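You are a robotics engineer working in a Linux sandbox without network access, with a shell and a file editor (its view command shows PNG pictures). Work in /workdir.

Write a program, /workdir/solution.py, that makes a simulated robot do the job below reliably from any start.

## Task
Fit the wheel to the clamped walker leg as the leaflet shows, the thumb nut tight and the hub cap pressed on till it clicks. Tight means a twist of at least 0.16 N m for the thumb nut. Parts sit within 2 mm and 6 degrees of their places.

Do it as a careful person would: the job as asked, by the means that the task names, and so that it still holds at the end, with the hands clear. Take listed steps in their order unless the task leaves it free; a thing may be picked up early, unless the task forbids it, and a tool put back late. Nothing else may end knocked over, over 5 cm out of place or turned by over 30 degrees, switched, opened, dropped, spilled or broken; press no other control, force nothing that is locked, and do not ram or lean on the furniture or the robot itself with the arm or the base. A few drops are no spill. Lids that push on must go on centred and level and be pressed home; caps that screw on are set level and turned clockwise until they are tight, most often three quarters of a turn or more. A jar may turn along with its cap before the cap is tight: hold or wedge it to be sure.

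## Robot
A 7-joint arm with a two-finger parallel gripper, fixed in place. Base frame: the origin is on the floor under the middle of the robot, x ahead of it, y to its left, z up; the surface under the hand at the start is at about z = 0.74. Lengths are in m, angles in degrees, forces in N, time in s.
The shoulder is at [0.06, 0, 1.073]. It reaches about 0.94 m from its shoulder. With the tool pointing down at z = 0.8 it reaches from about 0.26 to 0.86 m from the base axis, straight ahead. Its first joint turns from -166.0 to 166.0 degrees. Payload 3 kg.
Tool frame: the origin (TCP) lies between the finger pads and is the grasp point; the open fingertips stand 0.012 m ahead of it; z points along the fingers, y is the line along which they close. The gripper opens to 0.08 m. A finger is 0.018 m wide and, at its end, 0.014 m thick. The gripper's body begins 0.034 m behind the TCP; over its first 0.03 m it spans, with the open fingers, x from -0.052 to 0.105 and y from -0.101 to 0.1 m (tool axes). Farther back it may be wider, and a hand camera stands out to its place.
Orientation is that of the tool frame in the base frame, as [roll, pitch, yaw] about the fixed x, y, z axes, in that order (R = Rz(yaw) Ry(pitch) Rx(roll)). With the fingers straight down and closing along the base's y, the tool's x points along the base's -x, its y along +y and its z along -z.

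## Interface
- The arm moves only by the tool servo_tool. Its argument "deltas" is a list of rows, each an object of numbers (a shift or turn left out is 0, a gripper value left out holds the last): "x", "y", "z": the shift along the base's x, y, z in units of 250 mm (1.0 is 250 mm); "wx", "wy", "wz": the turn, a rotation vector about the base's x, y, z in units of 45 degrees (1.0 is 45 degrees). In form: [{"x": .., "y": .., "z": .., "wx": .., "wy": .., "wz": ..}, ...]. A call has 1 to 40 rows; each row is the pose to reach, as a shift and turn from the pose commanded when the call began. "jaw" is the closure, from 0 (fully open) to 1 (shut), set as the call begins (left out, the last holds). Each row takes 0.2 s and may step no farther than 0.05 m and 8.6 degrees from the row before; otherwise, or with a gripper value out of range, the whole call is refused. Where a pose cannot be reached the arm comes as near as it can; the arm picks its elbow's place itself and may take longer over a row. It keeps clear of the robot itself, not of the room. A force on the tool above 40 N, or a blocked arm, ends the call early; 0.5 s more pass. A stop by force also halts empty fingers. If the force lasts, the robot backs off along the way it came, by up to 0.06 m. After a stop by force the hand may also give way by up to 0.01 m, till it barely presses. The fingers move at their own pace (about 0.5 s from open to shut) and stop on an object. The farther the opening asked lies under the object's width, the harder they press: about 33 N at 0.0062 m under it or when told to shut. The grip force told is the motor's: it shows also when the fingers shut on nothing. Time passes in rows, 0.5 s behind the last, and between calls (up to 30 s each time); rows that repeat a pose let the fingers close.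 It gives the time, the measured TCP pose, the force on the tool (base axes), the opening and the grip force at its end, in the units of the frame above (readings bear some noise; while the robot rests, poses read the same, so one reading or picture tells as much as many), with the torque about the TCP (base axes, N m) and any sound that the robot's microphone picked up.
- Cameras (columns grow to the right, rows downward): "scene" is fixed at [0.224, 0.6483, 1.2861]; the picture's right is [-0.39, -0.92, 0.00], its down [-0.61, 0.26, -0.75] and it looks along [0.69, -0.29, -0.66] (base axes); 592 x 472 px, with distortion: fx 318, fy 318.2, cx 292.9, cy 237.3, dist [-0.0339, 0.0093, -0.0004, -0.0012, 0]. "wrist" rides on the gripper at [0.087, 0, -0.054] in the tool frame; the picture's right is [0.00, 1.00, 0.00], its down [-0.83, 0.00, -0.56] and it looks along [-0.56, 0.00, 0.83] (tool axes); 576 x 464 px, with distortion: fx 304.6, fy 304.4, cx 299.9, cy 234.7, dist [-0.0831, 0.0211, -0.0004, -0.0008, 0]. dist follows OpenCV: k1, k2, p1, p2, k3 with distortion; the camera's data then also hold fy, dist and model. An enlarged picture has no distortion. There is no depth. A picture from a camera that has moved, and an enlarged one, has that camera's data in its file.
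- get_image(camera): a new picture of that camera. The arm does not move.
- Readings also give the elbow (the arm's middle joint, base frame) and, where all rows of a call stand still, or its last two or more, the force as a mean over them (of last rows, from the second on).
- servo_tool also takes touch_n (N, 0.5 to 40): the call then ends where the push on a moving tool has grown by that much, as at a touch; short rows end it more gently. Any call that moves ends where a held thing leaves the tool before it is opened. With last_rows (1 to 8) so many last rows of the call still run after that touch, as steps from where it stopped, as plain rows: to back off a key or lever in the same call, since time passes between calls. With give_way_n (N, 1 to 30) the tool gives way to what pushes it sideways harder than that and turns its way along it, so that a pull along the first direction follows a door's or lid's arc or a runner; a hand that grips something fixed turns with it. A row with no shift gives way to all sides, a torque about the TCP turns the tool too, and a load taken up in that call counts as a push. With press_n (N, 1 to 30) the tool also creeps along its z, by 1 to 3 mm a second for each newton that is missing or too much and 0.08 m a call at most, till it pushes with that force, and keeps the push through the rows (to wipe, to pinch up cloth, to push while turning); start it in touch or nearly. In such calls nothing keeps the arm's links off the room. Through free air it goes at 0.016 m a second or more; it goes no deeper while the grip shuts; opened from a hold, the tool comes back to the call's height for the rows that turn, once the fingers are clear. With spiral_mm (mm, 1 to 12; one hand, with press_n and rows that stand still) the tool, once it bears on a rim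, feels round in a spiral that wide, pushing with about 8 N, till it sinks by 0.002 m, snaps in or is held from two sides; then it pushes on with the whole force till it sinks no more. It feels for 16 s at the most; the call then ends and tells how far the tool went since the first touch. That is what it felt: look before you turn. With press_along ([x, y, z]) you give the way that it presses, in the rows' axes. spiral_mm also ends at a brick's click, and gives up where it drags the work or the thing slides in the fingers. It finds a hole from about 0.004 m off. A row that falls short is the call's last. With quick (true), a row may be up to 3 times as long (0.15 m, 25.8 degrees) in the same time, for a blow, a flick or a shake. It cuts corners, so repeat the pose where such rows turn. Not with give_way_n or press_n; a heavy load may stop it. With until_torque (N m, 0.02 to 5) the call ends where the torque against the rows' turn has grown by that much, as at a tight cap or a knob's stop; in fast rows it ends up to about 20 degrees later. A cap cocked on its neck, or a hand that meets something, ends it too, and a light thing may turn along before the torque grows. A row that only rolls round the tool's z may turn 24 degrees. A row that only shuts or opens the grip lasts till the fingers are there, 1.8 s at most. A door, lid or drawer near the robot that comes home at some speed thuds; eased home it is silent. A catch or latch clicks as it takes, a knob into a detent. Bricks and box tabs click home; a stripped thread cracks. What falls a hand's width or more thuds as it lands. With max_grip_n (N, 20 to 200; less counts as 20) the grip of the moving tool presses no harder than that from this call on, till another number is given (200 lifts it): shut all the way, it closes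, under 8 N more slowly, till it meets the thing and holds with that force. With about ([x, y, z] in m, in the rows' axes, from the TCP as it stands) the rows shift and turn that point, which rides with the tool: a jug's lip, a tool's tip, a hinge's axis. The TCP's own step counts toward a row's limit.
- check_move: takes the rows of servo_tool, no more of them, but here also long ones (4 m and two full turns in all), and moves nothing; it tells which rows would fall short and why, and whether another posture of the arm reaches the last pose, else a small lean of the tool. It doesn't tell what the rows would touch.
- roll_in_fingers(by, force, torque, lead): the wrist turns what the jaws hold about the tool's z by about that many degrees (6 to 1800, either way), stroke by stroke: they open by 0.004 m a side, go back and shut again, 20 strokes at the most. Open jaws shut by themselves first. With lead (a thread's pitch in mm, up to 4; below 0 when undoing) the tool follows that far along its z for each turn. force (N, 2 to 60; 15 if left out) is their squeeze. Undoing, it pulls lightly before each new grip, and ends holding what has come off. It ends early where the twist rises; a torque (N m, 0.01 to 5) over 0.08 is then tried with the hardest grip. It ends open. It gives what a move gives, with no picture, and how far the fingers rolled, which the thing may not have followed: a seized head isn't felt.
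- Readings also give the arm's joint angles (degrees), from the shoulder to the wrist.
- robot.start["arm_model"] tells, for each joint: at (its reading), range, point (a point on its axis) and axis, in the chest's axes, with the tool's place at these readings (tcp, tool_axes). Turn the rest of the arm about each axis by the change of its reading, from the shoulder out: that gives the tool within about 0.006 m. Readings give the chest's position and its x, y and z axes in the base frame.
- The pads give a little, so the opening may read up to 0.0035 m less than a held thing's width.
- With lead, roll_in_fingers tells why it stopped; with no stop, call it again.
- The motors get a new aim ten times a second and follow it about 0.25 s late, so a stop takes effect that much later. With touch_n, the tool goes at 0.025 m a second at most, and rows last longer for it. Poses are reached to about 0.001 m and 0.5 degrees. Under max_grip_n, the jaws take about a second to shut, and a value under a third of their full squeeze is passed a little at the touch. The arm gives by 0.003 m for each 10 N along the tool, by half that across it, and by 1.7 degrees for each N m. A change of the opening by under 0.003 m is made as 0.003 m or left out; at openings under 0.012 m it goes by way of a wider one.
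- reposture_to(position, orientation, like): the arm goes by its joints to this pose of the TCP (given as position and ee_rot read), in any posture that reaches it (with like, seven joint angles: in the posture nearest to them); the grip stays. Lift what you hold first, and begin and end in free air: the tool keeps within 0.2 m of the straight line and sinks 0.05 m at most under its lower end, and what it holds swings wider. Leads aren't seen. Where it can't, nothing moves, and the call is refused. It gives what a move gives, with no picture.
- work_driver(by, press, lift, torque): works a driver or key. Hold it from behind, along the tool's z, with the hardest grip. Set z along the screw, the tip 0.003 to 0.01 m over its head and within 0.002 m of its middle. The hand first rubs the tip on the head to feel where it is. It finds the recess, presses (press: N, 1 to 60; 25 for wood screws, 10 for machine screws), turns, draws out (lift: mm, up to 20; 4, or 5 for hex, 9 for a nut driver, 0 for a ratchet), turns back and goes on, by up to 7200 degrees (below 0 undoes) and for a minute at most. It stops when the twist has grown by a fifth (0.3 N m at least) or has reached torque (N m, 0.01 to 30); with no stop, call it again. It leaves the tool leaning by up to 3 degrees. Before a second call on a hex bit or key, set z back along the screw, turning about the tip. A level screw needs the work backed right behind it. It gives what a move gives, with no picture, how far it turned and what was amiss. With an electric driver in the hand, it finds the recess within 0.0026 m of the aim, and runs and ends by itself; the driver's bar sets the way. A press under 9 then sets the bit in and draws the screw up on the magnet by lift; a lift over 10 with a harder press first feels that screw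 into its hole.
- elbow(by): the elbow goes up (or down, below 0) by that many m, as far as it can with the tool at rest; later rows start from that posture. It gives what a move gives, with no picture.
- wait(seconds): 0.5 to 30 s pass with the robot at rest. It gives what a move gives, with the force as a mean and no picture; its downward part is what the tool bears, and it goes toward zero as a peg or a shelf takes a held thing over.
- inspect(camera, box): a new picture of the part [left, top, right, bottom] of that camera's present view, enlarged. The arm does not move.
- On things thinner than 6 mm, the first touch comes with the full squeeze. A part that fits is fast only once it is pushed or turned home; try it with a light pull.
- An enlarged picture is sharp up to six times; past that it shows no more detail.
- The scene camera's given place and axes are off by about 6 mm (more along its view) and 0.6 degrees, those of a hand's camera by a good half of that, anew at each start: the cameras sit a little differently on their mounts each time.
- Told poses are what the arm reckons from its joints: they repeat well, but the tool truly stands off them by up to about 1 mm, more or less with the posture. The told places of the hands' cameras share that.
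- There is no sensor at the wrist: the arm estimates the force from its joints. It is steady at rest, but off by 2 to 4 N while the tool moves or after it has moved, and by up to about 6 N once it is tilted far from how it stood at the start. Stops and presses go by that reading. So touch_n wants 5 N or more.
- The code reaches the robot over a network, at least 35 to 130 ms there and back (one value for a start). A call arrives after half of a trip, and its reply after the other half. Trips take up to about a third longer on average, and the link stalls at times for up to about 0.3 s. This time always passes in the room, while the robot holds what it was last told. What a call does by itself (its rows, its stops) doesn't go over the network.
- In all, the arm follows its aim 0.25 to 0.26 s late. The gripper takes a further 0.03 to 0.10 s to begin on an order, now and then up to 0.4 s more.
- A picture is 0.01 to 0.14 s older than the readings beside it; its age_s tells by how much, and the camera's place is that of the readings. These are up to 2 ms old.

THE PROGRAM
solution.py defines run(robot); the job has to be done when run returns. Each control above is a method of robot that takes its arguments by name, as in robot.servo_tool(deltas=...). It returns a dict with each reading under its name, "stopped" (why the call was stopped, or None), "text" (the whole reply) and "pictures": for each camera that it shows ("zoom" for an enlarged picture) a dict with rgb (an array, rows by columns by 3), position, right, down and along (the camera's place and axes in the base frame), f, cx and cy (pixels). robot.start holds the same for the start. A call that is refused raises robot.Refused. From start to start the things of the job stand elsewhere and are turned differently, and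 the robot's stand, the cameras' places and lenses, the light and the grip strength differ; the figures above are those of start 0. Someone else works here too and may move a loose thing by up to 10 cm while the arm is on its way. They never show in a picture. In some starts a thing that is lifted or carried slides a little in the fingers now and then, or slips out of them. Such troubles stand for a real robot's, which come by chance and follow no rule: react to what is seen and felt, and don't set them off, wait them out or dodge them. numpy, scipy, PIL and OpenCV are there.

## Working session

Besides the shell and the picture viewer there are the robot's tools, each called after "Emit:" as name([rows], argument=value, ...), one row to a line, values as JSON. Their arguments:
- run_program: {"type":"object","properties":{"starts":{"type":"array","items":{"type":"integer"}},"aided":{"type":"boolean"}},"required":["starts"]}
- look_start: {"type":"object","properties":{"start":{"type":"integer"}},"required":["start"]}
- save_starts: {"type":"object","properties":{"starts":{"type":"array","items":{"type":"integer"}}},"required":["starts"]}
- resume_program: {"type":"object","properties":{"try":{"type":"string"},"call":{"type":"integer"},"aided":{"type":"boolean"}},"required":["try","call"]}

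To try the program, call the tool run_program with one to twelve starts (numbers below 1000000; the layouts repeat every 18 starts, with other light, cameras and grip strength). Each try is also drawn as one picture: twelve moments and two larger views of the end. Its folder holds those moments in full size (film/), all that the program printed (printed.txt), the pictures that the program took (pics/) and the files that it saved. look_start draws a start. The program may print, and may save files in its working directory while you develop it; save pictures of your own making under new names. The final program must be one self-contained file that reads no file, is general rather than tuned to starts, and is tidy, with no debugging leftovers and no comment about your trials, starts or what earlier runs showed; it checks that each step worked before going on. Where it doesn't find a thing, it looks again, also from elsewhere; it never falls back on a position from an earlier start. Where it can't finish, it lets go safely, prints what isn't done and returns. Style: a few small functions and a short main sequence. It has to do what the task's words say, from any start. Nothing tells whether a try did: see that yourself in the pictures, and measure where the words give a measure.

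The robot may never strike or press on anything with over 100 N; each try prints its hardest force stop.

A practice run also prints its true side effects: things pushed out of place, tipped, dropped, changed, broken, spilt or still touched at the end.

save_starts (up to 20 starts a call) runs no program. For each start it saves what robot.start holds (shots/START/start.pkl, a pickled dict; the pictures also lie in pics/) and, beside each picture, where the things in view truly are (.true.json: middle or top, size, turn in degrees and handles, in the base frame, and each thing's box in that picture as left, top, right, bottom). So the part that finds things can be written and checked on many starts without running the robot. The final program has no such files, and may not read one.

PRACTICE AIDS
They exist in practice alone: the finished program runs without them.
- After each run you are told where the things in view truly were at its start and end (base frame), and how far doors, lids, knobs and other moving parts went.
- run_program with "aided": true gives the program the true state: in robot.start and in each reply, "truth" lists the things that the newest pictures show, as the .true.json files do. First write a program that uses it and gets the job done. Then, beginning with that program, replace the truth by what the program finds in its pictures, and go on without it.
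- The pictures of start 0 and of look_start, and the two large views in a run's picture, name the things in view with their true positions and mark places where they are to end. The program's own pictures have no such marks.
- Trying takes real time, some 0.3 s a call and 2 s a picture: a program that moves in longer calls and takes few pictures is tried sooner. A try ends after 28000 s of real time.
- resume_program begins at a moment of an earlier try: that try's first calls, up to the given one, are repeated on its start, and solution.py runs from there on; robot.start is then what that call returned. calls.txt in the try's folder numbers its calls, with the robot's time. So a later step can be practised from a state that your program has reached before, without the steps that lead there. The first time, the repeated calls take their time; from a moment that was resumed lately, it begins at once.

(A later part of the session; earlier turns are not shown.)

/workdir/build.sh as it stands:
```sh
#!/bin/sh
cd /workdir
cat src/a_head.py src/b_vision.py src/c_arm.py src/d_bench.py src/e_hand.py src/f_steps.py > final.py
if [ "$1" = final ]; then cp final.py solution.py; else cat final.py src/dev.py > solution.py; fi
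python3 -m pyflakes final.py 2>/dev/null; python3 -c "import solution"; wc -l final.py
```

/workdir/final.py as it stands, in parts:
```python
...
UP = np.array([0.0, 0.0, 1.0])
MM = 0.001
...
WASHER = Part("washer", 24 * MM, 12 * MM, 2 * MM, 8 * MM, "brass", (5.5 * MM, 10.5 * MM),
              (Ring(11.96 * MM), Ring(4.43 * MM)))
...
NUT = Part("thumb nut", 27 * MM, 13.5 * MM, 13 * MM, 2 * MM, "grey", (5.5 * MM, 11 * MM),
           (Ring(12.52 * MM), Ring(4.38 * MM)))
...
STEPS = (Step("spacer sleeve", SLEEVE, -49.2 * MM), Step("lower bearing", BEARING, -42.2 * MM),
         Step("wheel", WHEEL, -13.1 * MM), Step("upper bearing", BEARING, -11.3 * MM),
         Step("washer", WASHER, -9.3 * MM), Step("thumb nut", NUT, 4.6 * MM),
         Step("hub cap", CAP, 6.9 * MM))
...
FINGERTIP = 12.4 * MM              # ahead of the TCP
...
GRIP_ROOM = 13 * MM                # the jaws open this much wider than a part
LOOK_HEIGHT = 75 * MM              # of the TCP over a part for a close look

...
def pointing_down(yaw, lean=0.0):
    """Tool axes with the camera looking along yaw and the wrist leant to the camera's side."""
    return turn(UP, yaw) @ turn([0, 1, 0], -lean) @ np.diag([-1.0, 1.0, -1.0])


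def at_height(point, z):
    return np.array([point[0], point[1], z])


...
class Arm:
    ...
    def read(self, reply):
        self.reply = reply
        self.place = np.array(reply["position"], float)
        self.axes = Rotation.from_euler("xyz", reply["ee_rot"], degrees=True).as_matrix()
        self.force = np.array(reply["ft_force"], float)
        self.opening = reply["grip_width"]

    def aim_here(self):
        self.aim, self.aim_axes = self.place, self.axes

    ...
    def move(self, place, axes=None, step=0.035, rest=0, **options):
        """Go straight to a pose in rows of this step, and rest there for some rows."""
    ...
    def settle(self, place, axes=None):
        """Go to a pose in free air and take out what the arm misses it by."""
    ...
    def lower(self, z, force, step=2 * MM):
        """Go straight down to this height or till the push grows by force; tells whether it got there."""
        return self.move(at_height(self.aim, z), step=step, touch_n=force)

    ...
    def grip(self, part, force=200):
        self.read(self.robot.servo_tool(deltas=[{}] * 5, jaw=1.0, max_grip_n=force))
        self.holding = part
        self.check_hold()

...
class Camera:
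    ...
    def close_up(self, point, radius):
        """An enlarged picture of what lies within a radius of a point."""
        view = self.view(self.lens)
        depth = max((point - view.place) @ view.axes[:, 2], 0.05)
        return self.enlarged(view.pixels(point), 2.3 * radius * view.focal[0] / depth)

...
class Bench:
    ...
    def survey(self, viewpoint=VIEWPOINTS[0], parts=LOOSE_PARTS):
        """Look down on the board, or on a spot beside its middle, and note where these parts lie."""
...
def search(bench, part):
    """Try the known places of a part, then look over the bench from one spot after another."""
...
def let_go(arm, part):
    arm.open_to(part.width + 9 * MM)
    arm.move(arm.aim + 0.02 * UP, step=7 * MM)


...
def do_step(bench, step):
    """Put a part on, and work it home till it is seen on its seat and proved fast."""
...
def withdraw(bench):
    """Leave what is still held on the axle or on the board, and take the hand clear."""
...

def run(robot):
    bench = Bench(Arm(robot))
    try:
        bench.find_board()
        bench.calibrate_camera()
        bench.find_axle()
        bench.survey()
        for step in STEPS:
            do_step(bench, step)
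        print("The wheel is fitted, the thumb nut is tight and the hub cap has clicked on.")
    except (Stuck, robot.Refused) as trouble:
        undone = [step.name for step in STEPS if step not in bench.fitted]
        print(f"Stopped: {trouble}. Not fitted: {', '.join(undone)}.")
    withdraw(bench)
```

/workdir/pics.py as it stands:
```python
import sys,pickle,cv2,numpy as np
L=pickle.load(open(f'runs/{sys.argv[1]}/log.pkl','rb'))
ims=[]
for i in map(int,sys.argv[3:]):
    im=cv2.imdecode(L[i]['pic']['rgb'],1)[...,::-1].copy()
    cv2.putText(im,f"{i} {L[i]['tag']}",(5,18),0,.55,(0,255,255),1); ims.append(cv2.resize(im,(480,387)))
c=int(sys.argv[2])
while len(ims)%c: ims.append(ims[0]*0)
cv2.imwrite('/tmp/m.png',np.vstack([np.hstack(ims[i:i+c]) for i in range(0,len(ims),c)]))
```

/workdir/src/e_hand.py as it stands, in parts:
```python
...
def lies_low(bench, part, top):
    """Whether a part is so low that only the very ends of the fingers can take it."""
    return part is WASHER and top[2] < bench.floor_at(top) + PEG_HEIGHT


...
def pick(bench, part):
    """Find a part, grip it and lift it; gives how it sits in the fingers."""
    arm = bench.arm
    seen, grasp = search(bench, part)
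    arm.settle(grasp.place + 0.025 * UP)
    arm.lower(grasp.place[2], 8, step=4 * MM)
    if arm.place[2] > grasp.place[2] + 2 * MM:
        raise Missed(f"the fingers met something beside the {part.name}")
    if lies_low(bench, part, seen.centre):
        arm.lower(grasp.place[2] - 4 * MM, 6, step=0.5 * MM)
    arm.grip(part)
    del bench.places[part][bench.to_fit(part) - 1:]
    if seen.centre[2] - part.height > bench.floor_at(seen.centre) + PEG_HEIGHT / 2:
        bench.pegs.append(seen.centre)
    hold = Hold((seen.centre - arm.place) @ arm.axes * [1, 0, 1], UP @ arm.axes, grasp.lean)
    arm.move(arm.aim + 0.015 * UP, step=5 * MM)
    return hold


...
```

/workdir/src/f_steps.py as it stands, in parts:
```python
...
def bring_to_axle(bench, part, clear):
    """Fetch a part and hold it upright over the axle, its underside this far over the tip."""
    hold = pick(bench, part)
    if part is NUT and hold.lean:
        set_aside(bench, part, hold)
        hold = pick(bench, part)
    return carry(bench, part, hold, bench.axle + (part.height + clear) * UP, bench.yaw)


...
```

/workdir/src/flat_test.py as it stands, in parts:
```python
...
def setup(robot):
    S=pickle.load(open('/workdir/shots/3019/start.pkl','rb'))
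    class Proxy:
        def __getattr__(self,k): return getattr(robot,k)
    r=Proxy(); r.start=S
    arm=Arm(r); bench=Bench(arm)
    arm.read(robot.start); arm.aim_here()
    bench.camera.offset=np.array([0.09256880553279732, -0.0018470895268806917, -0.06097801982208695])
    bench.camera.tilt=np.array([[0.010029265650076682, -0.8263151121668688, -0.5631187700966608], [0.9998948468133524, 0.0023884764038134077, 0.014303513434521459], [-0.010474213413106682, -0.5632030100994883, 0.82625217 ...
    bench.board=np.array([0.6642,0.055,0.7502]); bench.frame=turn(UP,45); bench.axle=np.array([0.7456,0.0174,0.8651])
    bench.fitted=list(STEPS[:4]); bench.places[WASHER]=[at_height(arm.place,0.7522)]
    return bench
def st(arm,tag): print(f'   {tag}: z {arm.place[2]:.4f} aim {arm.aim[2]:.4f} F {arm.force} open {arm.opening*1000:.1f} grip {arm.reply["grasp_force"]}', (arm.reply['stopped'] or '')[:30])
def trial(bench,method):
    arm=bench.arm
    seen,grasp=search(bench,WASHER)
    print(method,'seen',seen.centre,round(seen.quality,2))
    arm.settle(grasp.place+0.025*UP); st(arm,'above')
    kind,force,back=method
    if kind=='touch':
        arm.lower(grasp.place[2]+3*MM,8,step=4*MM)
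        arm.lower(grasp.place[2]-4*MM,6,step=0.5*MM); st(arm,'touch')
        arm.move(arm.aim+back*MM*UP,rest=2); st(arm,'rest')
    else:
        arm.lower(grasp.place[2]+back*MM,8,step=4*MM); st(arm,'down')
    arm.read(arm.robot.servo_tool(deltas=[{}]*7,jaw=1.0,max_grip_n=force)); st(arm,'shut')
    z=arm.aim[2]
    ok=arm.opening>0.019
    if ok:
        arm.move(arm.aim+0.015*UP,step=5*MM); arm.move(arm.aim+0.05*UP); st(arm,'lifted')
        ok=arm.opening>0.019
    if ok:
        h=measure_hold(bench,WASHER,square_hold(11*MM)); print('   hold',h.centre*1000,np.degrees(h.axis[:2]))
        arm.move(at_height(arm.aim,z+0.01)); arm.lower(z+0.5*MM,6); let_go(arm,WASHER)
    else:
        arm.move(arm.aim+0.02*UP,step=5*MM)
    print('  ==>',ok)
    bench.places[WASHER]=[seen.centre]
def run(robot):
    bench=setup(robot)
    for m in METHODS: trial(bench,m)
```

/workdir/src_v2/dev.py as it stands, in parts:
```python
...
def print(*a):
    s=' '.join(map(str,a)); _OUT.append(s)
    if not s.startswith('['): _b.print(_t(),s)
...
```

```bash
cd /workdir; python3 - <<'E'
s=open('src/flat_test.py').read()
s=s[:s.index('def st(')]
s=s.replace("; bench.places[WASHER]=[at_height(arm.place,0.7522)]","")
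s+='''
def run(robot):
    bench=setup(robot)
    try:
        bench.survey()
        for step in STEPS[4:]: do_step(bench,step)
        print('done')
    except Stuck as t: print('Stuck',t)
    withdraw(bench)
'''
open('src/rest_test.py','w').write(s)
E
cat final.py src/rest_test.py src/dev.py > solution.py; python3 -c "import solution"
```

```text
(no output)
```

Emit:
resume_program(try="029_start3019", call=204)

```text
start 3019: the program ran to its end; ended at 724 s after 170 calls; force stops 0; side effects: none; picture: runs/032_start3019/film.png
truly, at the start (base frame, m): spacer sleeve middle [0.731, 0.102, 0.756], turned -27.0 degrees; wheel bearing middle [0.477, -0.025, 0.759], turned -135.0 degrees; walker wheel middle [0.844, 0.196, 0.766], turned -112.0 degrees; wheel bearing middle [0.53, -0.078, 0.759], turned -135.0 degrees; brass washer middle [0.53, 0.028, 0.758], turned -135.0 degrees; thumb nut middle [0.674, 0.11, 0.755], turned 135.0 degrees; hub cap middle [0.642, 0.071, 0.757], turned 136.0 degrees
truly, at the end (base frame, m): walker wheel middle [0.746, 0.017, 0.834], turned -114.0 degrees; hub cap middle [0.746, 0.017, 0.868], turned 163.0 degrees; clamped walker leg middle [0.67, -0.058, 0.806], turned -135.0 degrees; wheel kit board middle [0.672, 0.064, 0.75], turned -135.0 degrees; walker wheel leaflet middle [0.973, -0.147, 0.873], turned -152.0 degrees
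[ 721.6] done
[ 723.8] pictures 16 cpu 20.6 wall 284
```

```bash
cd /workdir; cut -c1-200 runs/032_start3019/trace.txt | head -90; python3 pics.py 032_start3019 4 6 7 8 9 11 12 14 15
```

```text
[ 342.3] survey  -> None hub cap [[0.608, 0.07], [0.815, -0.033]]; washer [[0.901, 0.176]]; thumb nut [[0.657, 0.134]]
[ 342.3] plan_grasp  washer [0.9014 0.1759 0.7592] -> G([0.9014 0.1759 0.7672] yaw -15 lean 24) 
[ 357.5] look_closely  washer [0.9014 0.1759 0.7592] -> S([0.9063 0.1733 0.7515] tilt 0.1 q0.54) 
[ 357.5] plan_grasp  washer [0.9063 0.1733 0.7515] -> G([0.9076 0.1732 0.7644] yaw -5 lean 24) 
[ 363.6] look_closely  washer [0.9063 0.1733 0.7515] -> S([0.9067 0.1728 0.7515] tilt 0.2 q0.57) 
[ 377.7]    NOT SEEN washer measure_hold:washer pic 8
[ 377.7] measure_hold  washer H([ 4.6 -0.  10.5] ax [-23.3   0. ] lean 24) -> H([ 4.6 -0.  10.5] ax [-23.3   0. ] lean 24) 
[ 383.5]    ! stopped in row 6: touch [0.7459 0.0176 0.8776] [-0.8 -0.2  3.2] 0.0211
[ 388.2]    ! stopped in row 5: touch [0.7461 0.0181 0.8774] [-0.6 -0.4  3.2] 0.0211
[ 394.2]    ! stopped in row 5: touch [0.7463 0.0184 0.8775] [-0.2 -0.5  2.6] 0.0211
[ 400.3]    ! stopped in row 5: touch [0.7457 0.0178 0.8774] [-0.1  0.   2.7] 0.0211
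[ 405.1]    ! stopped in row 6: touch [0.7456 0.0176 0.8775] [ 0.3 -0.1  2.5] 0.0211
[ 411.2]    ! stopped in row 5: touch [0.7455 0.0185 0.8773] [ 0.8 -0.5  1.6] 0.0211
[ 416.2]    ! stopped in row 6: touch [0.7472 0.0165 0.8774] [-0.8 -1.9  0.9] 0.0211
[ 422.2]    ! stopped in row 5: touch [0.7463 0.0185 0.8775] [-0.9 -2.1  1.7] 0.0211
[ 425.8]    ! stopped in row 5: touch [0.7448 0.0164 0.8775] [-0.7 -0.9  2.7] 0.0211
[ 431.9]    ! stopped in row 5: touch [0.744  0.0198 0.8764] [-1.5 -1.6  0.2] 0.0211
[ 436.7]    ! stopped in row 5: touch [0.7476 0.0157 0.8775] [ 0.2 -2.   1.9] 0.0211
[ 440.7] thread_on  0.8672 -> None [0.7427 0.0199 0.8672] [ 0.4 -0.8  3.4]
[ 445.4]    seen S([0.7455 0.0173 0.8558] tilt 2.9 q0.63) pic 9
[ 445.4] height_on_axle  washer -> -0.0002 axle [0.7458 0.0174 0.8651]
[ 445.4] plan_grasp  thumb nut [0.6574 0.1339 0.7632] -> G([0.6574 0.1339 0.7652] yaw -45 lean 0) 
[ 450.9] look_closely  thumb nut [0.6574 0.1339 0.7632] -> S([0.6569 0.1324 0.763 ] tilt 0.6 q0.83) 
[ 461.6]    seen S([0.745  0.0173 0.9136] tilt 0.3 q0.63) pic 11
[ 461.6] measure_hold  thumb nut H([0.  0.  1.7] ax [-0.  -0.3] lean 0) -> H([0.  0.  1.6] ax [-0.  -0.3] lean 0) 
[ 467.9]    ! stopped in row 7: touch [0.7458 0.0175 0.879 ] [-0.4 -1.4  1. ] 0.0255
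[ 518.0]    ! strokes: 5 [0.7462 0.0172 0.8769] [-0.9 -1.6  1.1] 0.0408
[ 568.7]    ! strokes: 5 [0.7463 0.0172 0.8753] [-0.8  0.4  0.5] 0.0408
[ 618.5]    ! strokes: 5 [0.7457 0.0175 0.8728] [ 2.5 -1.2 -0.7] 0.0408
[ 652.6]    ! strokes: 4 | stopped: the twist at the wrist rose to the torque asked for [0.7457 0.0171 0.8728] [ 0.6 -0.6 -0.1] 0.0408
[ 660.9] twists_while_turning  21 -> [0.02, 0.04, 0.0, -0.04, 0.03, 0.06, 0.06] grip 0.0
[ 685.5] twists_while_turning  69 -> [0.31, 0.36, 0.53, 0.41, 0.29, 0.26, 0.28, 0.16, 0.14, 0.1, 0.21, 0.38, 0.56, 0.54, 0.42, 0.33, 0.25, 0.22, 0.05, -0.02, 0.12, 0.25, 0.49] grip 36.3
[ 686.7] turn_nut_home  [0.7458 0.0174 0.8728] -> 0.4824 
[ 689.8]    seen S([0.7459 0.0166 0.8692] tilt 1.1 q0.53) pic 12
[ 689.8] height_on_axle  thumb nut -> 0.0002 axle [0.7458 0.0174 0.8651]
[ 689.8] plan_grasp  hub cap [0.6082 0.0703 0.7614] -> G([0.6082 0.0703 0.7661] yaw -45 lean 0) 
[ 695.5] look_closely  hub cap [0.6082 0.0703 0.7614] -> S([0.6071 0.0689 0.7609] tilt 0.3 q0.97) 
[ 706.2]    seen S([0.7454 0.0171 0.9116] tilt 0.6 q0.64) pic 14
[ 706.2] measure_hold  hub cap H([-0.  -0.   4.6] ax [-0.1 -0. ] lean 0) -> H([-0. -0.  3.] ax [-0.1 -0. ] lean 0) 
[ 711.7]    ! stopped in row 7: touch [0.7462 0.0174 0.8761] [-0.8  0.2  2. ] 0.0337
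[ 716.6]    ! heard: snap [0.7463 0.0172 0.8748] [-4.1 -0.1 12.6] 0.0337
[ 721.6]    seen S([0.7461 0.0165 0.8714] tilt 0.3 q0.87) pic 15
[ 721.6] height_on_axle  hub cap -> 0.0004 axle [0.7458 0.0174 0.8651]
done
```

View /tmp/m.png

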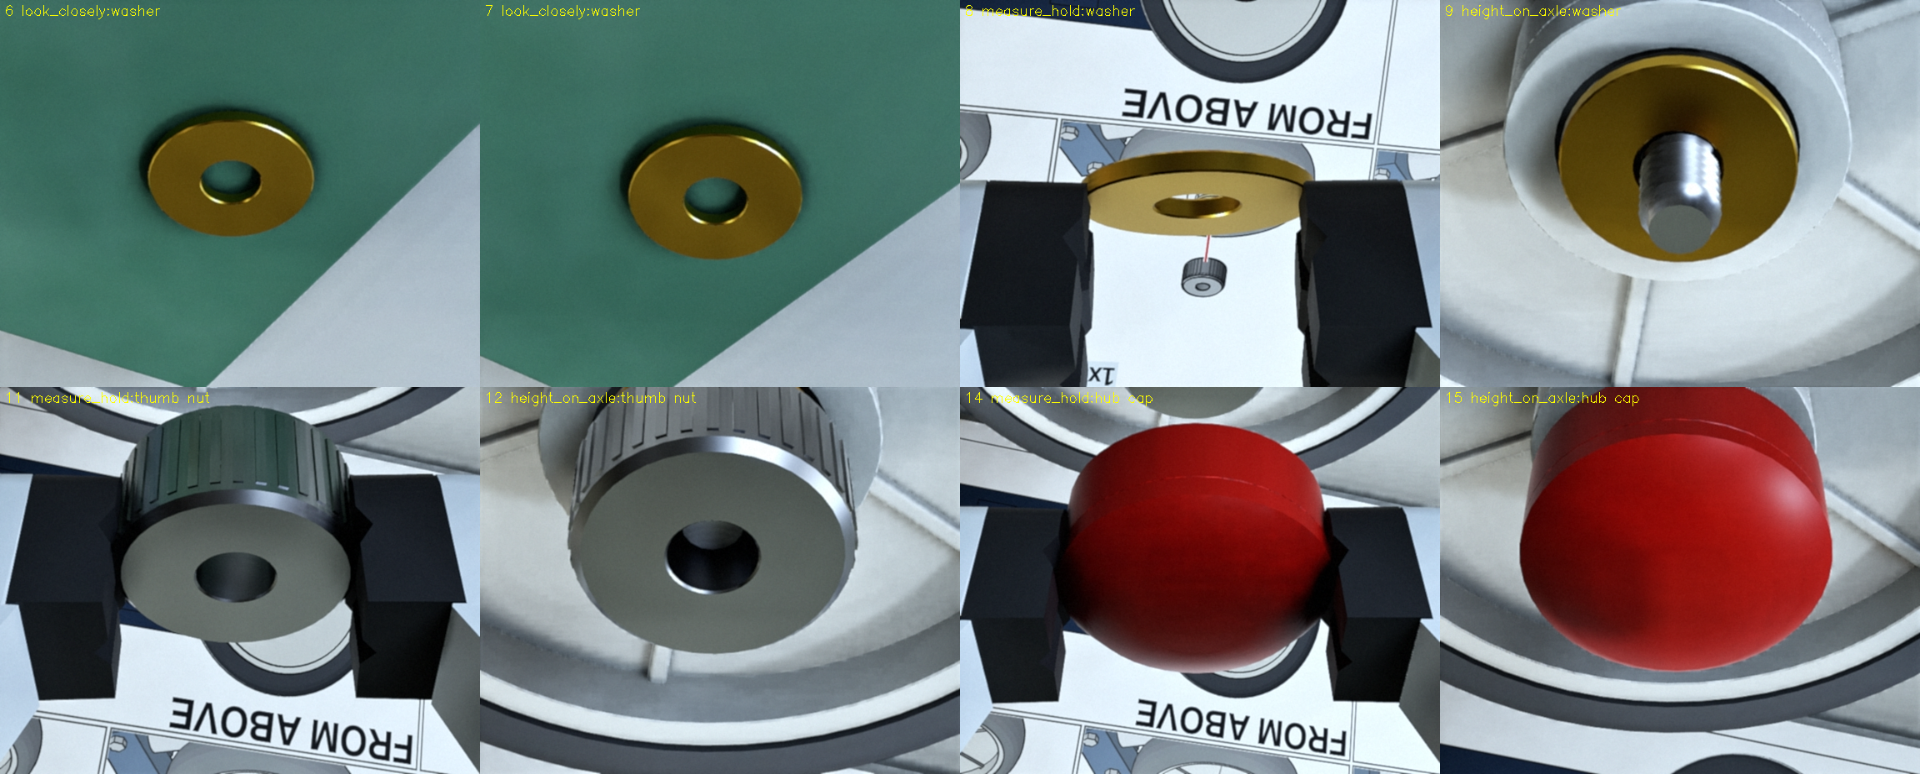

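```bash
cd /workdir; python3 - <<'E'
p='src/f_steps.py'; s=open(p).read()
s=s.replace("    if part is NUT and hold.lean:\n","    if part in (WASHER, NUT) and hold.lean:  # these need an upright hand\n")
open(p,'w').write(s)
E
./build.sh; cat final.py src/rest_test.py src/dev.py | sed 's/for step in STEPS\[4:\]: do_step/for step in STEPS[4:5]: do_step/' > solution.py; python3 -c "import solution"
```

```text
1084 final.py
```

Emit:
resume_program(try="029_start3019", call=204)

```text
start 3019: the program ran to its end; ended at 677 s after 289 calls; force stops 2, the hardest at 40 N; side effects: none; picture: runs/033_start3019/film.png
truly, at the start (base frame, m): spacer sleeve middle [0.731, 0.102, 0.756], turned -27.0 degrees; wheel bearing middle [0.477, -0.025, 0.759], turned -135.0 degrees; walker wheel middle [0.844, 0.196, 0.766], turned -112.0 degrees; wheel bearing middle [0.53, -0.078, 0.759], turned -135.0 degrees; brass washer middle [0.53, 0.028, 0.758], turned -135.0 degrees; thumb nut middle [0.674, 0.11, 0.755], turned 135.0 degrees; hub cap middle [0.642, 0.071, 0.757], turned 136.0 degrees
truly, at the end (base frame, m): walker wheel middle [0.746, 0.017, 0.834], turned -114.0 degrees; wheel bearing middle [0.746, 0.017, 0.849], turned -125.0 degrees; brass washer middle [0.914, 0.169, 0.75], turned -76.0 degrees; thumb nut middle [0.657, 0.133, 0.755], turned 144.0 degrees; hub cap middle [0.607, 0.069, 0.757], turned 162.0 degrees; wheel kit board middle [0.672, 0.064, 0.75], turned -135.0 degrees; clamped walker leg middle [0.67, -0.058, 0.806], turned -135.0 degrees
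[ 372.1] Another attempt is needed: the washer is not in the fingers.
[ 412.7] Another attempt is needed: the washer is not in the fingers.
[ 508.1] Another attempt is needed: the fingers met something beside the washer.
[ 549.1] Another attempt is needed: the washer is not in the fingers.
[ 674.0] Stuck the washer is not to be found where the hand can take it
[ 676.9] pictures 105 cpu 110.1 wall 265
```

```bash
cd /workdir; cut -c1-200 runs/033_start3019/trace.txt | head -40; ./build.sh
```

```text
[ 342.3] survey  -> None hub cap [[0.608, 0.07], [0.815, -0.033]]; washer [[0.901, 0.176]]; thumb nut [[0.657, 0.134]]
[ 342.3] plan_grasp  washer [0.9014 0.1759 0.7592] -> G([0.9014 0.1759 0.7672] yaw -15 lean 24) 
[ 357.2] look_closely  washer [0.9014 0.1759 0.7592] -> S([0.9062 0.1733 0.7517] tilt 0.1 q0.56) 
[ 357.2] plan_grasp  washer [0.9062 0.1733 0.7517] -> G([0.9076 0.1732 0.7644] yaw -5 lean 24) 
[ 363.4] look_closely  washer [0.9062 0.1733 0.7517] -> S([0.9066 0.1729 0.7516] tilt 0.2 q0.54) 
[ 370.1]    ! stopped in row 9: touch [0.9063 0.1726 0.7632] [-0.6 -0.5  0.8] 0.0371
[ 370.9]    ! stopped in row 1: the force on the tool passed its limit at 40 N (the readings are from after the stop) [0.9069 0.1728 0.765 ] [-1.9 -0.1  2.9] 0.0
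Another attempt is needed: the washer is not in the fingers.
[ 376.3]    NOT SEEN washer height_on_axle:washer pic 8
[ 379.1]    NOT SEEN washer height_on_axle:washer pic 9
[ 379.1] height_on_axle  washer -> None axle [0.7456 0.0174 0.8651]
[ 381.9] survey  -> None hub cap [[0.608, 0.071], [0.814, -0.033]]; washer [[0.902, 0.174]]; thumb nut [[0.657, 0.134], [0.532, -0.074]]
[ 381.9] plan_grasp  washer [0.9018 0.1738 0.7592] -> G([0.9018 0.1738 0.7672] yaw -15 lean 24) 
[ 395.9] look_closely  washer [0.9018 0.1738 0.7592] -> S([0.9077 0.1715 0.7515] tilt 0.0 q0.51) 
[ 395.9] plan_grasp  washer [0.9077 0.1715 0.7515] -> G([0.909  0.1714 0.7644] yaw -5 lean 24) 
[ 402.1] look_closely  washer [0.9077 0.1715 0.7515] -> S([0.9073 0.1713 0.7514] tilt 0.1 q0.61) 
Another attempt is needed: the washer is not in the fingers.
[ 417.1]    NOT SEEN washer height_on_axle:washer pic 18
[ 419.9]    NOT SEEN washer height_on_axle:washer pic 19
[ 419.9] height_on_axle  washer -> None axle [0.7456 0.0174 0.8651]
[ 422.8] survey  -> None hub cap [[0.608, 0.071], [0.814, -0.032]]; washer [[0.902, 0.172]]; thumb nut [[0.657, 0.134]]
[ 422.8] plan_grasp  washer [0.9022 0.1717 0.7592] -> G([0.9022 0.1717 0.7672] yaw -15 lean 24) 
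[ 437.4] look_closely  washer [0.9022 0.1717 0.7592] -> S([0.9077 0.1691 0.7516] tilt 0.2 q0.54) 
[ 437.4] plan_grasp  washer [0.9077 0.1691 0.7516] -> G([0.9091 0.169  0.7644] yaw -5 lean 24) 
[ 443.3] look_closely  washer [0.9077 0.1691 0.7516] -> S([0.9077 0.1689 0.7515] tilt 0.1 q0.59) 
[ 452.2]    ! stopped in row 1: the force on the tool passed its limit at 40 N (the readings are from after the stop) [0.908  0.1692 0.765 ] [0.2 0.7 7.1] 0.0197
[ 457.9]    NOT SEEN washer measure_hold:washer pic 28
[ 457.9] measure_hold  washer H([ 5.8 -0.  12.2] ax [-23.5   0. ] lean 24) -> H([ 5.8 -0.  12.2] ax [-23.5   0. ] lean 24) 
[ 470.4] set_aside  washer H([ 5.8 -0.  12.2] ax [-23.5   0. ] lean 24) -> None [0.8127 0.1752 0.7522]
[ 470.4] plan_grasp  washer [0.8127 0.1752 0.7522] -> G([0.8127 0.1752 0.7626] yaw -55 lean 0) 
[ 476.8]    NOT SEEN washer look_closely:washer pic 29
[ 476.8] look_closely  washer [0.8127 0.1752 0.7522] -> None 
[ 480.8] survey  0 0 0 wheel hub cap bearing washer thumb nut spacer sleeve -> None hub cap [[0.608, 0.071], [0.815, -0.032]]; washer [[0.906, 0.165]]; thumb nut [[0.657, 0.134]]
[ 480.8] plan_grasp  washer [0.906  0.1653 0.7592] -> G([0.906  0.1653 0.7672] yaw -15 lean 24) 
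[ 495.3] look_closely  washer [0.906  0.1653 0.7592] -> S([0.9107 0.1614 0.7515] tilt 0.1 q0.54) 
[ 495.3] plan_grasp  washer [0.9107 0.1614 0.7515] -> G([0.9121 0.1613 0.7644] yaw -5 lean 24) 
[ 501.4] look_closely  washer [0.9107 0.1614 0.7515] -> S([0.9109 0.1613 0.7514] tilt 0.1 q0.56) 
[ 508.1]    ! out of reach, approached as far as the arm can: row 6 (row 6: the arm is stretched [0.9107 0.1606 0.7709] [ 0.4 -2.5  1.8] 0.0371
Another attempt is needed: the fingers met something beside the washer.
[ 512.3]    NOT SEEN washer height_on_axle:washer pic 38
1084 final.py
```

```bash
cd /workdir; python3 - <<'E'
s=open('src/flat_test.py').read()
s=s[:s.index('def st(')]
s+='''
def trial(bench,method):
    arm=bench.arm
    lean,corner,force,back=method
    seen,grasp=search(bench,WASHER)
    axes=pointing_down(-20,lean)
    place=at_height(seen.centre,bench.board[2])-axes@[corner*MM,0,FINGERTIP]
    arm.move(place+0.05*UP,axes); arm.settle(place+0.025*UP,axes)
    arm.lower(place[2]+2*MM,8,step=4*MM)
    arm.lower(place[2]-5*MM,6,step=0.5*MM)
    arm.move(arm.aim+back*MM*UP,rest=2); z0=arm.place[2]; f0=arm.force[2]
    arm.read(arm.robot.servo_tool(deltas=[{}]*7,jaw=1.0,max_grip_n=force)); stop=(arm.reply['stopped'] or '')[:50]
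    if stop: arm.aim_here()
    o1=arm.opening; f1=arm.force[2]; z=arm.aim[2]; o2=0
    ok=arm.opening>0.015
    if ok:
        arm.move(arm.aim+0.015*UP,step=5*MM); arm.move(arm.aim+0.05*UP); o2=arm.opening
        ok=arm.opening>0.015
    if ok:
        bench.camera.close_up(arm.place+arm.axes@[corner*MM,0,0.01],0.02)
        arm.move(at_height(arm.aim,z+0.01)); arm.lower(z+0.5*MM,6); let_go(arm,WASHER)
    else:
        arm.move(arm.aim+0.02*UP,step=5*MM)
    print(method,seen.centre[:2],f'z {z0-place[2]:.4f} F {f0:.0f}->{f1:.0f} open {o1*1000:.1f} {o2*1000:.1f}',ok,stop)
    bench.places[WASHER]=[seen.centre]
def run(robot):
    bench=setup(robot)
    for m in METHODS: trial(bench,m)
'''
open('src/lean_test.py','w').write(s)
E
cat final.py src/lean_test.py > solution.py; echo "METHODS=[(l,c,20,-1) for l in (8,16,24) for c in (7,5,8.5,7)]+[(24,c,20,0) for c in (7,5,8.5)]" >> solution.py
```

```text
(no output)
```

Emit:
resume_program(try="028_start3019", call=243)

```text
start 3019: the program ran to its end; ended at 828 s after 270 calls; force stops 8, the hardest at 50 N; side effects: none; picture: runs/034_start3019/film.png
truly, at the start (base frame, m): spacer sleeve middle [0.731, 0.102, 0.756], turned -27.0 degrees; wheel bearing middle [0.477, -0.025, 0.759], turned -135.0 degrees; walker wheel middle [0.844, 0.196, 0.766], turned -112.0 degrees; wheel bearing middle [0.53, -0.078, 0.759], turned -135.0 degrees; brass washer middle [0.53, 0.028, 0.758], turned -135.0 degrees; thumb nut middle [0.674, 0.11, 0.755], turned 135.0 degrees; hub cap middle [0.642, 0.071, 0.757], turned 136.0 degrees
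truly, at the end (base frame, m): walker wheel middle [0.752, 0.006, 0.834], turned -99.0 degrees; brass washer middle [0.789, 0.162, 0.75], turned -133.0 degrees; thumb nut middle [0.657, 0.129, 0.755], turned 135.0 degrees; hub cap middle [0.607, 0.066, 0.757], turned 176.0 degrees; wheel kit board middle [0.672, 0.061, 0.75], turned -135.0 degrees; clamped walker leg middle [0.672, -0.066, 0.806], turned -138.0 degrees; walker wheel leaflet middle [0.973, -0.147, 0.873], turned -152.0 degrees
(8, 7, 20, -1) [0.784  0.1605] z 0.0306 F 4->5 open 0.0 0.0 False 
(8, 5, 20, -1) [0.7837 0.16  ] z 0.0305 F 5->4 open 0.3 0.0 False 
(8, 8.5, 20, -1) [0.784  0.1603] z 0.0344 F 3->5 open 0.0 0.0 False 
(8, 7, 20, -1) [0.7839 0.1597] z 0.0323 F 2->2 open 0.3 0.0 False 
(16, 7, 20, -1) [0.784  0.1595] z 0.0286 F 2->3 open 0.0 0.0 False 
(16, 5, 20, -1) [0.7842 0.1592] z 0.0168 F 1->1 open 0.0 0.0 False 
(16, 8.5, 20, -1) [0.784  0.1589] z 0.0208 F 2->3 open 0.0 0.0 False 
(16, 7, 20, -1) [0.784  0.1587] z 0.0248 F 1->-0 open 0.3 0.0 False 
(24, 7, 20, -1) [0.7841 0.1586] z -0.0002 F 4->6 open 0.0 0.0 False 
(24, 5, 20, -1) [0.7843 0.1575] z -0.0002 F 4->5 open 21.4 21.4 True 
(24, 8.5, 20, -1) [0.7861 0.1591] z -0.0011 F 4->3 open 21.1 21.4 True 
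(24, 7, 20, -1) [0.7874 0.1607] z -0.0012 F 4->4 open 21.4 21.4 True 
(24, 7, 20, 0) [0.7876 0.161 ] z -0.0011 F 2->2 open 21.1 11.6 False 
(24, 5, 20, 0) [0.7889 0.1598] z 0.0000 F 2->-0 open 21.1 21.1 True 
(24, 8.5, 20, 0) [0.7893 0.1602] z -0.0015 F 6->6 open 21.4 21.4 True
```

```bash
cd /workdir; sed -i 's/    axes=pointing_down(-20,lean)/    axes=pointing_down(next(g.yaw for g in grasps(bench,WASHER,seen.centre,bench.fitted) if g.lean==lean),lean)/' src/lean_test.py; cat final.py src/lean_test.py > solution.py; echo "METHODS=[(l,c,20,-1) for c in (5,8.5,7,5) for l in (8,16,24)]+[(l,5,20,0) for l in (8,16,24)]+[(l,3,20,-1) for l in (8,16,24)]" >> solution.py
```

```text
(no output)
```

Emit:
resume_program(try="028_start3019", call=243)

```text
start 3019: the program ran to its end; ended at 873 s after 352 calls; force stops 0; side effects: none; picture: runs/035_start3019/film.png
truly, at the start (base frame, m): spacer sleeve middle [0.731, 0.102, 0.756], turned -27.0 degrees; wheel bearing middle [0.477, -0.025, 0.759], turned -135.0 degrees; walker wheel middle [0.844, 0.196, 0.766], turned -112.0 degrees; wheel bearing middle [0.53, -0.078, 0.759], turned -135.0 degrees; brass washer middle [0.53, 0.028, 0.758], turned -135.0 degrees; thumb nut middle [0.674, 0.11, 0.755], turned 135.0 degrees; hub cap middle [0.642, 0.071, 0.757], turned 136.0 degrees
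truly, at the end (base frame, m): spacer sleeve middle [0.746, 0.018, 0.808], turned -8.0 degrees; walker wheel middle [0.746, 0.018, 0.834], turned -120.0 degrees; wheel bearing middle [0.746, 0.018, 0.849], turned -121.0 degrees; brass washer middle [0.78, 0.173, 0.75], turned -115.0 degrees; thumb nut middle [0.657, 0.132, 0.755], turned 135.0 degrees; hub cap middle [0.607, 0.069, 0.757], turned 176.0 degrees; wheel kit board middle [0.672, 0.064, 0.75], turned -135.0 degrees; clamped walker leg middle [0.67, -0.058, 0.806], turned -135.0 degrees; walker wheel leaflet middle [0.973, -0.147, 0.873], turned -152.0 degrees
(8, 5, 20, -1) [0.7842 0.1601] z -0.0015 F 4->5 open 21.4 21.4 True 
(16, 5, 20, -1) [0.7847 0.1611] z -0.0008 F 5->6 open 21.1 21.1 True 
(24, 5, 20, -1) [0.7851 0.1618] z -0.0003 F 5->6 open 21.4 21.4 True 
(8, 8.5, 20, -1) [0.786  0.1611] z -0.0019 F 2->2 open 21.4 21.4 True 
(16, 8.5, 20, -1) [0.7852 0.1632] z -0.0018 F 4->5 open 21.4 21.4 True 
(24, 8.5, 20, -1) [0.7856 0.1631] z -0.0017 F 4->4 open 21.4 21.4 True 
(8, 7, 20, -1) [0.7859 0.1615] z -0.0016 F 4->5 open 21.4 21.4 True 
(16, 7, 20, -1) [0.7871 0.1598] z -0.0013 F 3->3 open 21.4 21.4 True 
(24, 7, 20, -1) [0.7878 0.1599] z -0.0010 F 6->6 open 21.4 21.4 True 
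(8, 5, 20, -1) [0.7884 0.16  ] z -0.0016 F 4->4 open 21.4 21.4 True 
(16, 5, 20, -1) [0.7894 0.1595] z -0.0010 F 2->3 open 21.4 21.4 True 
(24, 5, 20, -1) [0.79   0.1589] z -0.0002 F 2->2 open 21.4 21.4 True 
(8, 5, 20, 0) [0.7908 0.1591] z -0.0014 F 1->1 open 21.4 21.4 True 
(16, 5, 20, 0) [0.7897 0.1611] z -0.0009 F 1->0 open 21.4 21.4 True 
(24, 5, 20, 0) [0.7904 0.1605] z -0.0003 F 1->0 open 21.4 21.4 True 
(8, 3, 20, -1) [0.7908 0.1604] z -0.0011 F 3->4 open 21.8 21.8 True 
(16, 3, 20, -1) [0.7913 0.1601] z -0.0002 F 3->3 open 21.4 9.9 False 
(24, 3, 20, -1) [0.7812 0.1722] z 0.0006 F 5->5 open 21.4 0.7 False
```

```bash
cd /workdir; python3 - <<'E'
p='src/e_hand.py'; s=open(p).read()
s=s.replace('''    if lies_low(bench, part, seen.centre):
        arm.lower(grasp.place[2] - 4 * MM, 6, step=0.5 * MM)
    arm.grip(part)
''','''    if lies_low(bench, part, seen.centre):  # feel for the surface, and shut gently so as not to ride up
        arm.lower(grasp.place[2] - 4 * MM, 6, step=0.5 * MM)
        arm.grip(part, GENTLE_GRIP_N)
    else:
        arm.grip(part)
''')
open(p,'w').write(s)
p='src/a_head.py'; s=open(p).read()
s=s.replace('''LOOK_HEIGHT =''','''GENTLE_GRIP_N = 20
LOOK_HEIGHT =''',1)
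open(p,'w').write(s)
p='src/c_arm.py'; s=open(p).read()
s=s.replace("deltas=[{}] * 5, jaw=1.0","deltas=[{}] * 6, jaw=1.0")
open(p,'w').write(s)
E
./build.sh; cat final.py src/rest_test.py src/dev.py | sed 's/for step in STEPS\[4:\]: do_step/for step in STEPS[4:5]: do_step/' > solution.py; python3 -c "import solution"
```

```text
1087 final.py
```

Emit:
resume_program(try="029_start3019", call=204)

```text
start 3019: the program ran to its end; ended at 457 s after 86 calls; force stops 0; side effects: none; picture: runs/036_start3019/film.png
truly, at the start (base frame, m): spacer sleeve middle [0.731, 0.102, 0.756], turned -27.0 degrees; wheel bearing middle [0.477, -0.025, 0.759], turned -135.0 degrees; walker wheel middle [0.844, 0.196, 0.766], turned -112.0 degrees; wheel bearing middle [0.53, -0.078, 0.759], turned -135.0 degrees; brass washer middle [0.53, 0.028, 0.758], turned -135.0 degrees; thumb nut middle [0.674, 0.11, 0.755], turned 135.0 degrees; hub cap middle [0.642, 0.071, 0.757], turned 136.0 degrees
truly, at the end (base frame, m): walker wheel middle [0.746, 0.017, 0.834], turned -114.0 degrees; wheel bearing middle [0.746, 0.017, 0.849], turned -125.0 degrees; brass washer middle [0.746, 0.018, 0.854], turned -112.0 degrees; thumb nut middle [0.657, 0.133, 0.755], turned 144.0 degrees; hub cap middle [0.607, 0.069, 0.757], turned 162.0 degrees; clamped walker leg middle [0.67, -0.058, 0.806], turned -135.0 degrees; wheel kit board middle [0.672, 0.064, 0.75], turned -135.0 degrees; walker wheel leaflet middle [0.973, -0.147, 0.873], turned -152.0 degrees
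[ 375.6] Another attempt is needed: the washer is not in the fingers.
[ 454.6] done
[ 456.6] pictures 22 cpu 23.2 wall 88
```

Emit:
resume_program(try="029_start3019", call=204)

```text
start 3019: the program ran to its end; ended at 424 s after 59 calls; force stops 0; side effects: none; picture: runs/037_start3019/film.png
truly, at the start (base frame, m): spacer sleeve middle [0.731, 0.102, 0.756], turned -27.0 degrees; wheel bearing middle [0.477, -0.025, 0.759], turned -135.0 degrees; walker wheel middle [0.844, 0.196, 0.766], turned -112.0 degrees; wheel bearing middle [0.53, -0.078, 0.759], turned -135.0 degrees; brass washer middle [0.53, 0.028, 0.758], turned -135.0 degrees; thumb nut middle [0.674, 0.11, 0.755], turned 135.0 degrees; hub cap middle [0.642, 0.071, 0.757], turned 136.0 degrees
truly, at the end (base frame, m): walker wheel middle [0.746, 0.017, 0.834], turned -114.0 degrees; wheel bearing middle [0.746, 0.017, 0.849], turned -125.0 degrees; brass washer middle [0.746, 0.017, 0.854], turned -114.0 degrees; thumb nut middle [0.657, 0.133, 0.755], turned 144.0 degrees; hub cap middle [0.607, 0.069, 0.757], turned 162.0 degrees; clamped walker leg middle [0.67, -0.058, 0.806], turned -135.0 degrees; wheel kit board middle [0.672, 0.064, 0.75], turned -135.0 degrees; walker wheel leaflet middle [0.973, -0.147, 0.873], turned -152.0 degrees
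[ 422.3] done
[ 424.4] pictures 12 cpu 17.4 wall 72
```

Emit:
resume_program(try="028_start3019", call=243)

```text
start 3019: the program ran to its end; ended at 437 s after 36 calls; force stops 0; side effects: none; picture: runs/038_start3019/film.png
truly, at the start (base frame, m): spacer sleeve middle [0.731, 0.102, 0.756], turned -27.0 degrees; wheel bearing middle [0.477, -0.025, 0.759], turned -135.0 degrees; walker wheel middle [0.844, 0.196, 0.766], turned -112.0 degrees; wheel bearing middle [0.53, -0.078, 0.759], turned -135.0 degrees; brass washer middle [0.53, 0.028, 0.758], turned -135.0 degrees; thumb nut middle [0.674, 0.11, 0.755], turned 135.0 degrees; hub cap middle [0.642, 0.071, 0.757], turned 136.0 degrees
truly, at the end (base frame, m): walker wheel middle [0.746, 0.018, 0.834], turned -120.0 degrees; wheel bearing middle [0.746, 0.018, 0.849], turned -120.0 degrees; brass washer middle [0.746, 0.018, 0.854], turned -112.0 degrees; thumb nut middle [0.657, 0.132, 0.755], turned 135.0 degrees; hub cap middle [0.607, 0.069, 0.757], turned 176.0 degrees; clamped walker leg middle [0.67, -0.058, 0.806], turned -135.0 degrees; wheel kit board middle [0.672, 0.064, 0.75], turned -135.0 degrees; walker wheel leaflet middle [0.973, -0.147, 0.873], turned -152.0 degrees
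[ 435.1] done
[ 437.3] pictures 10 cpu 12.6 wall 37
```

```bash
cd /workdir; for r in 036 037 038; do echo == $r; cut -c1-170 runs/${r}_start3019/trace.txt | grep -v -E "survey|plan_grasp" | head -24; done; ./build.sh
```

```text
== 036
[ 354.4] look_closely  washer [0.9014 0.1759 0.7592] -> S([0.9063 0.1729 0.7517] tilt 0.1 q0.53) 
[ 360.1] look_closely  washer [0.9063 0.1729 0.7517] -> S([0.9066 0.1728 0.752 ] tilt 0.1 q0.57) 
[ 374.5]    ! heard: thud | stopped in row 3: the held thing left the tool [0.868  0.1734 0.9147] [-0.9 -2.3 -0.5] 0.0
Another attempt is needed: the washer is not in the fingers.
[ 377.6]    NOT SEEN washer height_on_axle:washer pic 8
[ 380.5]    NOT SEEN washer height_on_axle:washer pic 9
[ 380.5] height_on_axle  washer -> None axle [0.7456 0.0174 0.8651]
[ 395.6] look_closely  washer [0.808  0.1878 0.7592] -> S([0.8139 0.1857 0.7512] tilt 0.6 q0.64) 
[ 401.4] look_closely  washer [0.8139 0.1857 0.7512] -> S([0.8141 0.1859 0.7514] tilt 0.5 q0.62) 
[ 415.1]    seen S([0.8099 0.1789 0.9053] tilt 0.6 q0.78) pic 18
[ 415.1] measure_hold  washer H([ 6.2 -0.   9.5] ax [-7.7 -0.1] lean 8) -> H([ 6.2 -0.   8.8] ax [-7.7 -0.1] lean 8) 
[ 424.8] set_aside  washer H([ 6.2 -0.   9.5] ax [-7.7 -0.1] lean 8) -> None [0.8127 0.1752 0.7522]
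[ 430.2] look_closely  washer [0.8127 0.1752 0.7522] -> S([0.8133 0.1746 0.7512] tilt 0.8 q0.66) 
[ 444.3]    seen S([0.7448 0.0174 0.9063] tilt 1.0 q0.70) pic 20
[ 444.3] measure_hold  washer H([0.3 0.  9.3] ax [ 0.  -0.1] lean 0) -> H([ 0.3 -0.   8.9] ax [ 0.  -0.1] lean 0) 
[ 450.5] thread_on  0.8659 -> None [0.7462 0.0176 0.8661] [-0.5  0.   1.3]
[ 454.6]    seen S([0.7455 0.0179 0.8558] tilt 2.3 q0.61) pic 21
[ 454.6] height_on_axle  washer -> -0.0005 axle [0.7457 0.0175 0.8651]
done
== 037
[ 357.7] look_closely  washer [0.9014 0.1759 0.7592] -> S([0.9063 0.1734 0.7515] tilt 0.1 q0.54) 
[ 363.7] look_closely  washer [0.9063 0.1734 0.7515] -> S([0.9065 0.1729 0.7516] tilt 0.2 q0.56) 
[ 378.3]    NOT SEEN washer measure_hold:washer pic 8
[ 378.3] measure_hold  washer H([ 4.8  0.  10.2] ax [-23.5  -0. ] lean 24) -> H([ 4.8  0.  10.2] ax [-23.5  -0. ] lean 24) 
[ 388.4] set_aside  washer H([ 4.8  0.  10.2] ax [-23.5  -0. ] lean 24) -> None [0.8127 0.1752 0.7522]
[ 394.5] look_closely  washer [0.8127 0.1752 0.7522] -> S([0.814  0.1742 0.7514] tilt 0.9 q0.64) 
[ 408.5]    seen S([0.7446 0.0177 0.9069] tilt 0.6 q0.69) pic 10
[ 408.5] measure_hold  washer H([-0.3 -0.   9.1] ax [-0.  -0.1] lean 0) -> H([0.2 0.  9.4] ax [-0.  -0.1] lean 0) 
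[ 414.2]    ! stopped in row 7: touch [0.7458 0.0174 0.8743] [ 0.  -3.1  0.9] 0.0218
[ 417.9] thread_on  0.8659 -> None [0.7464 0.0166 0.8661] [ 2.1 -3.3  0.9]
[ 422.3]    seen S([0.7461 0.0169 0.8552] tilt 0.7 q0.64) pic 11
[ 422.3] height_on_axle  washer -> 0.0002 axle [0.7457 0.0174 0.8651]
done
== 038
[ 403.5] look_closely  washer [0.7788 0.1628 0.7592] -> S([0.784  0.1606 0.7515] tilt 0.8 q0.64) 
[ 409.2] look_closely  washer [0.784  0.1606 0.7515] -> S([0.7841 0.1605 0.7516] tilt 0.8 q0.62) 
[ 424.6]    seen S([0.745  0.0168 0.9058] tilt 1.0 q0.65) pic 8
[ 424.6] measure_hold  washer H([ 0.5 -0.   9. ] ax [ 0.1 -0.1] lean 0) -> H([ 0.5 -0.   8.5] ax [ 0.1 -0.1] lean 0) 
[ 430.7] thread_on  0.8659 -> None [0.7465 0.0173 0.8659] [ 0.3 -0.4  2.1]
[ 435.1]    seen S([0.7461 0.0174 0.8551] tilt 2.1 q0.63) pic 9
[ 435.1] height_on_axle  washer -> -0.0002 axle [0.7456 0.0175 0.8651]
done
1087 final.py
```

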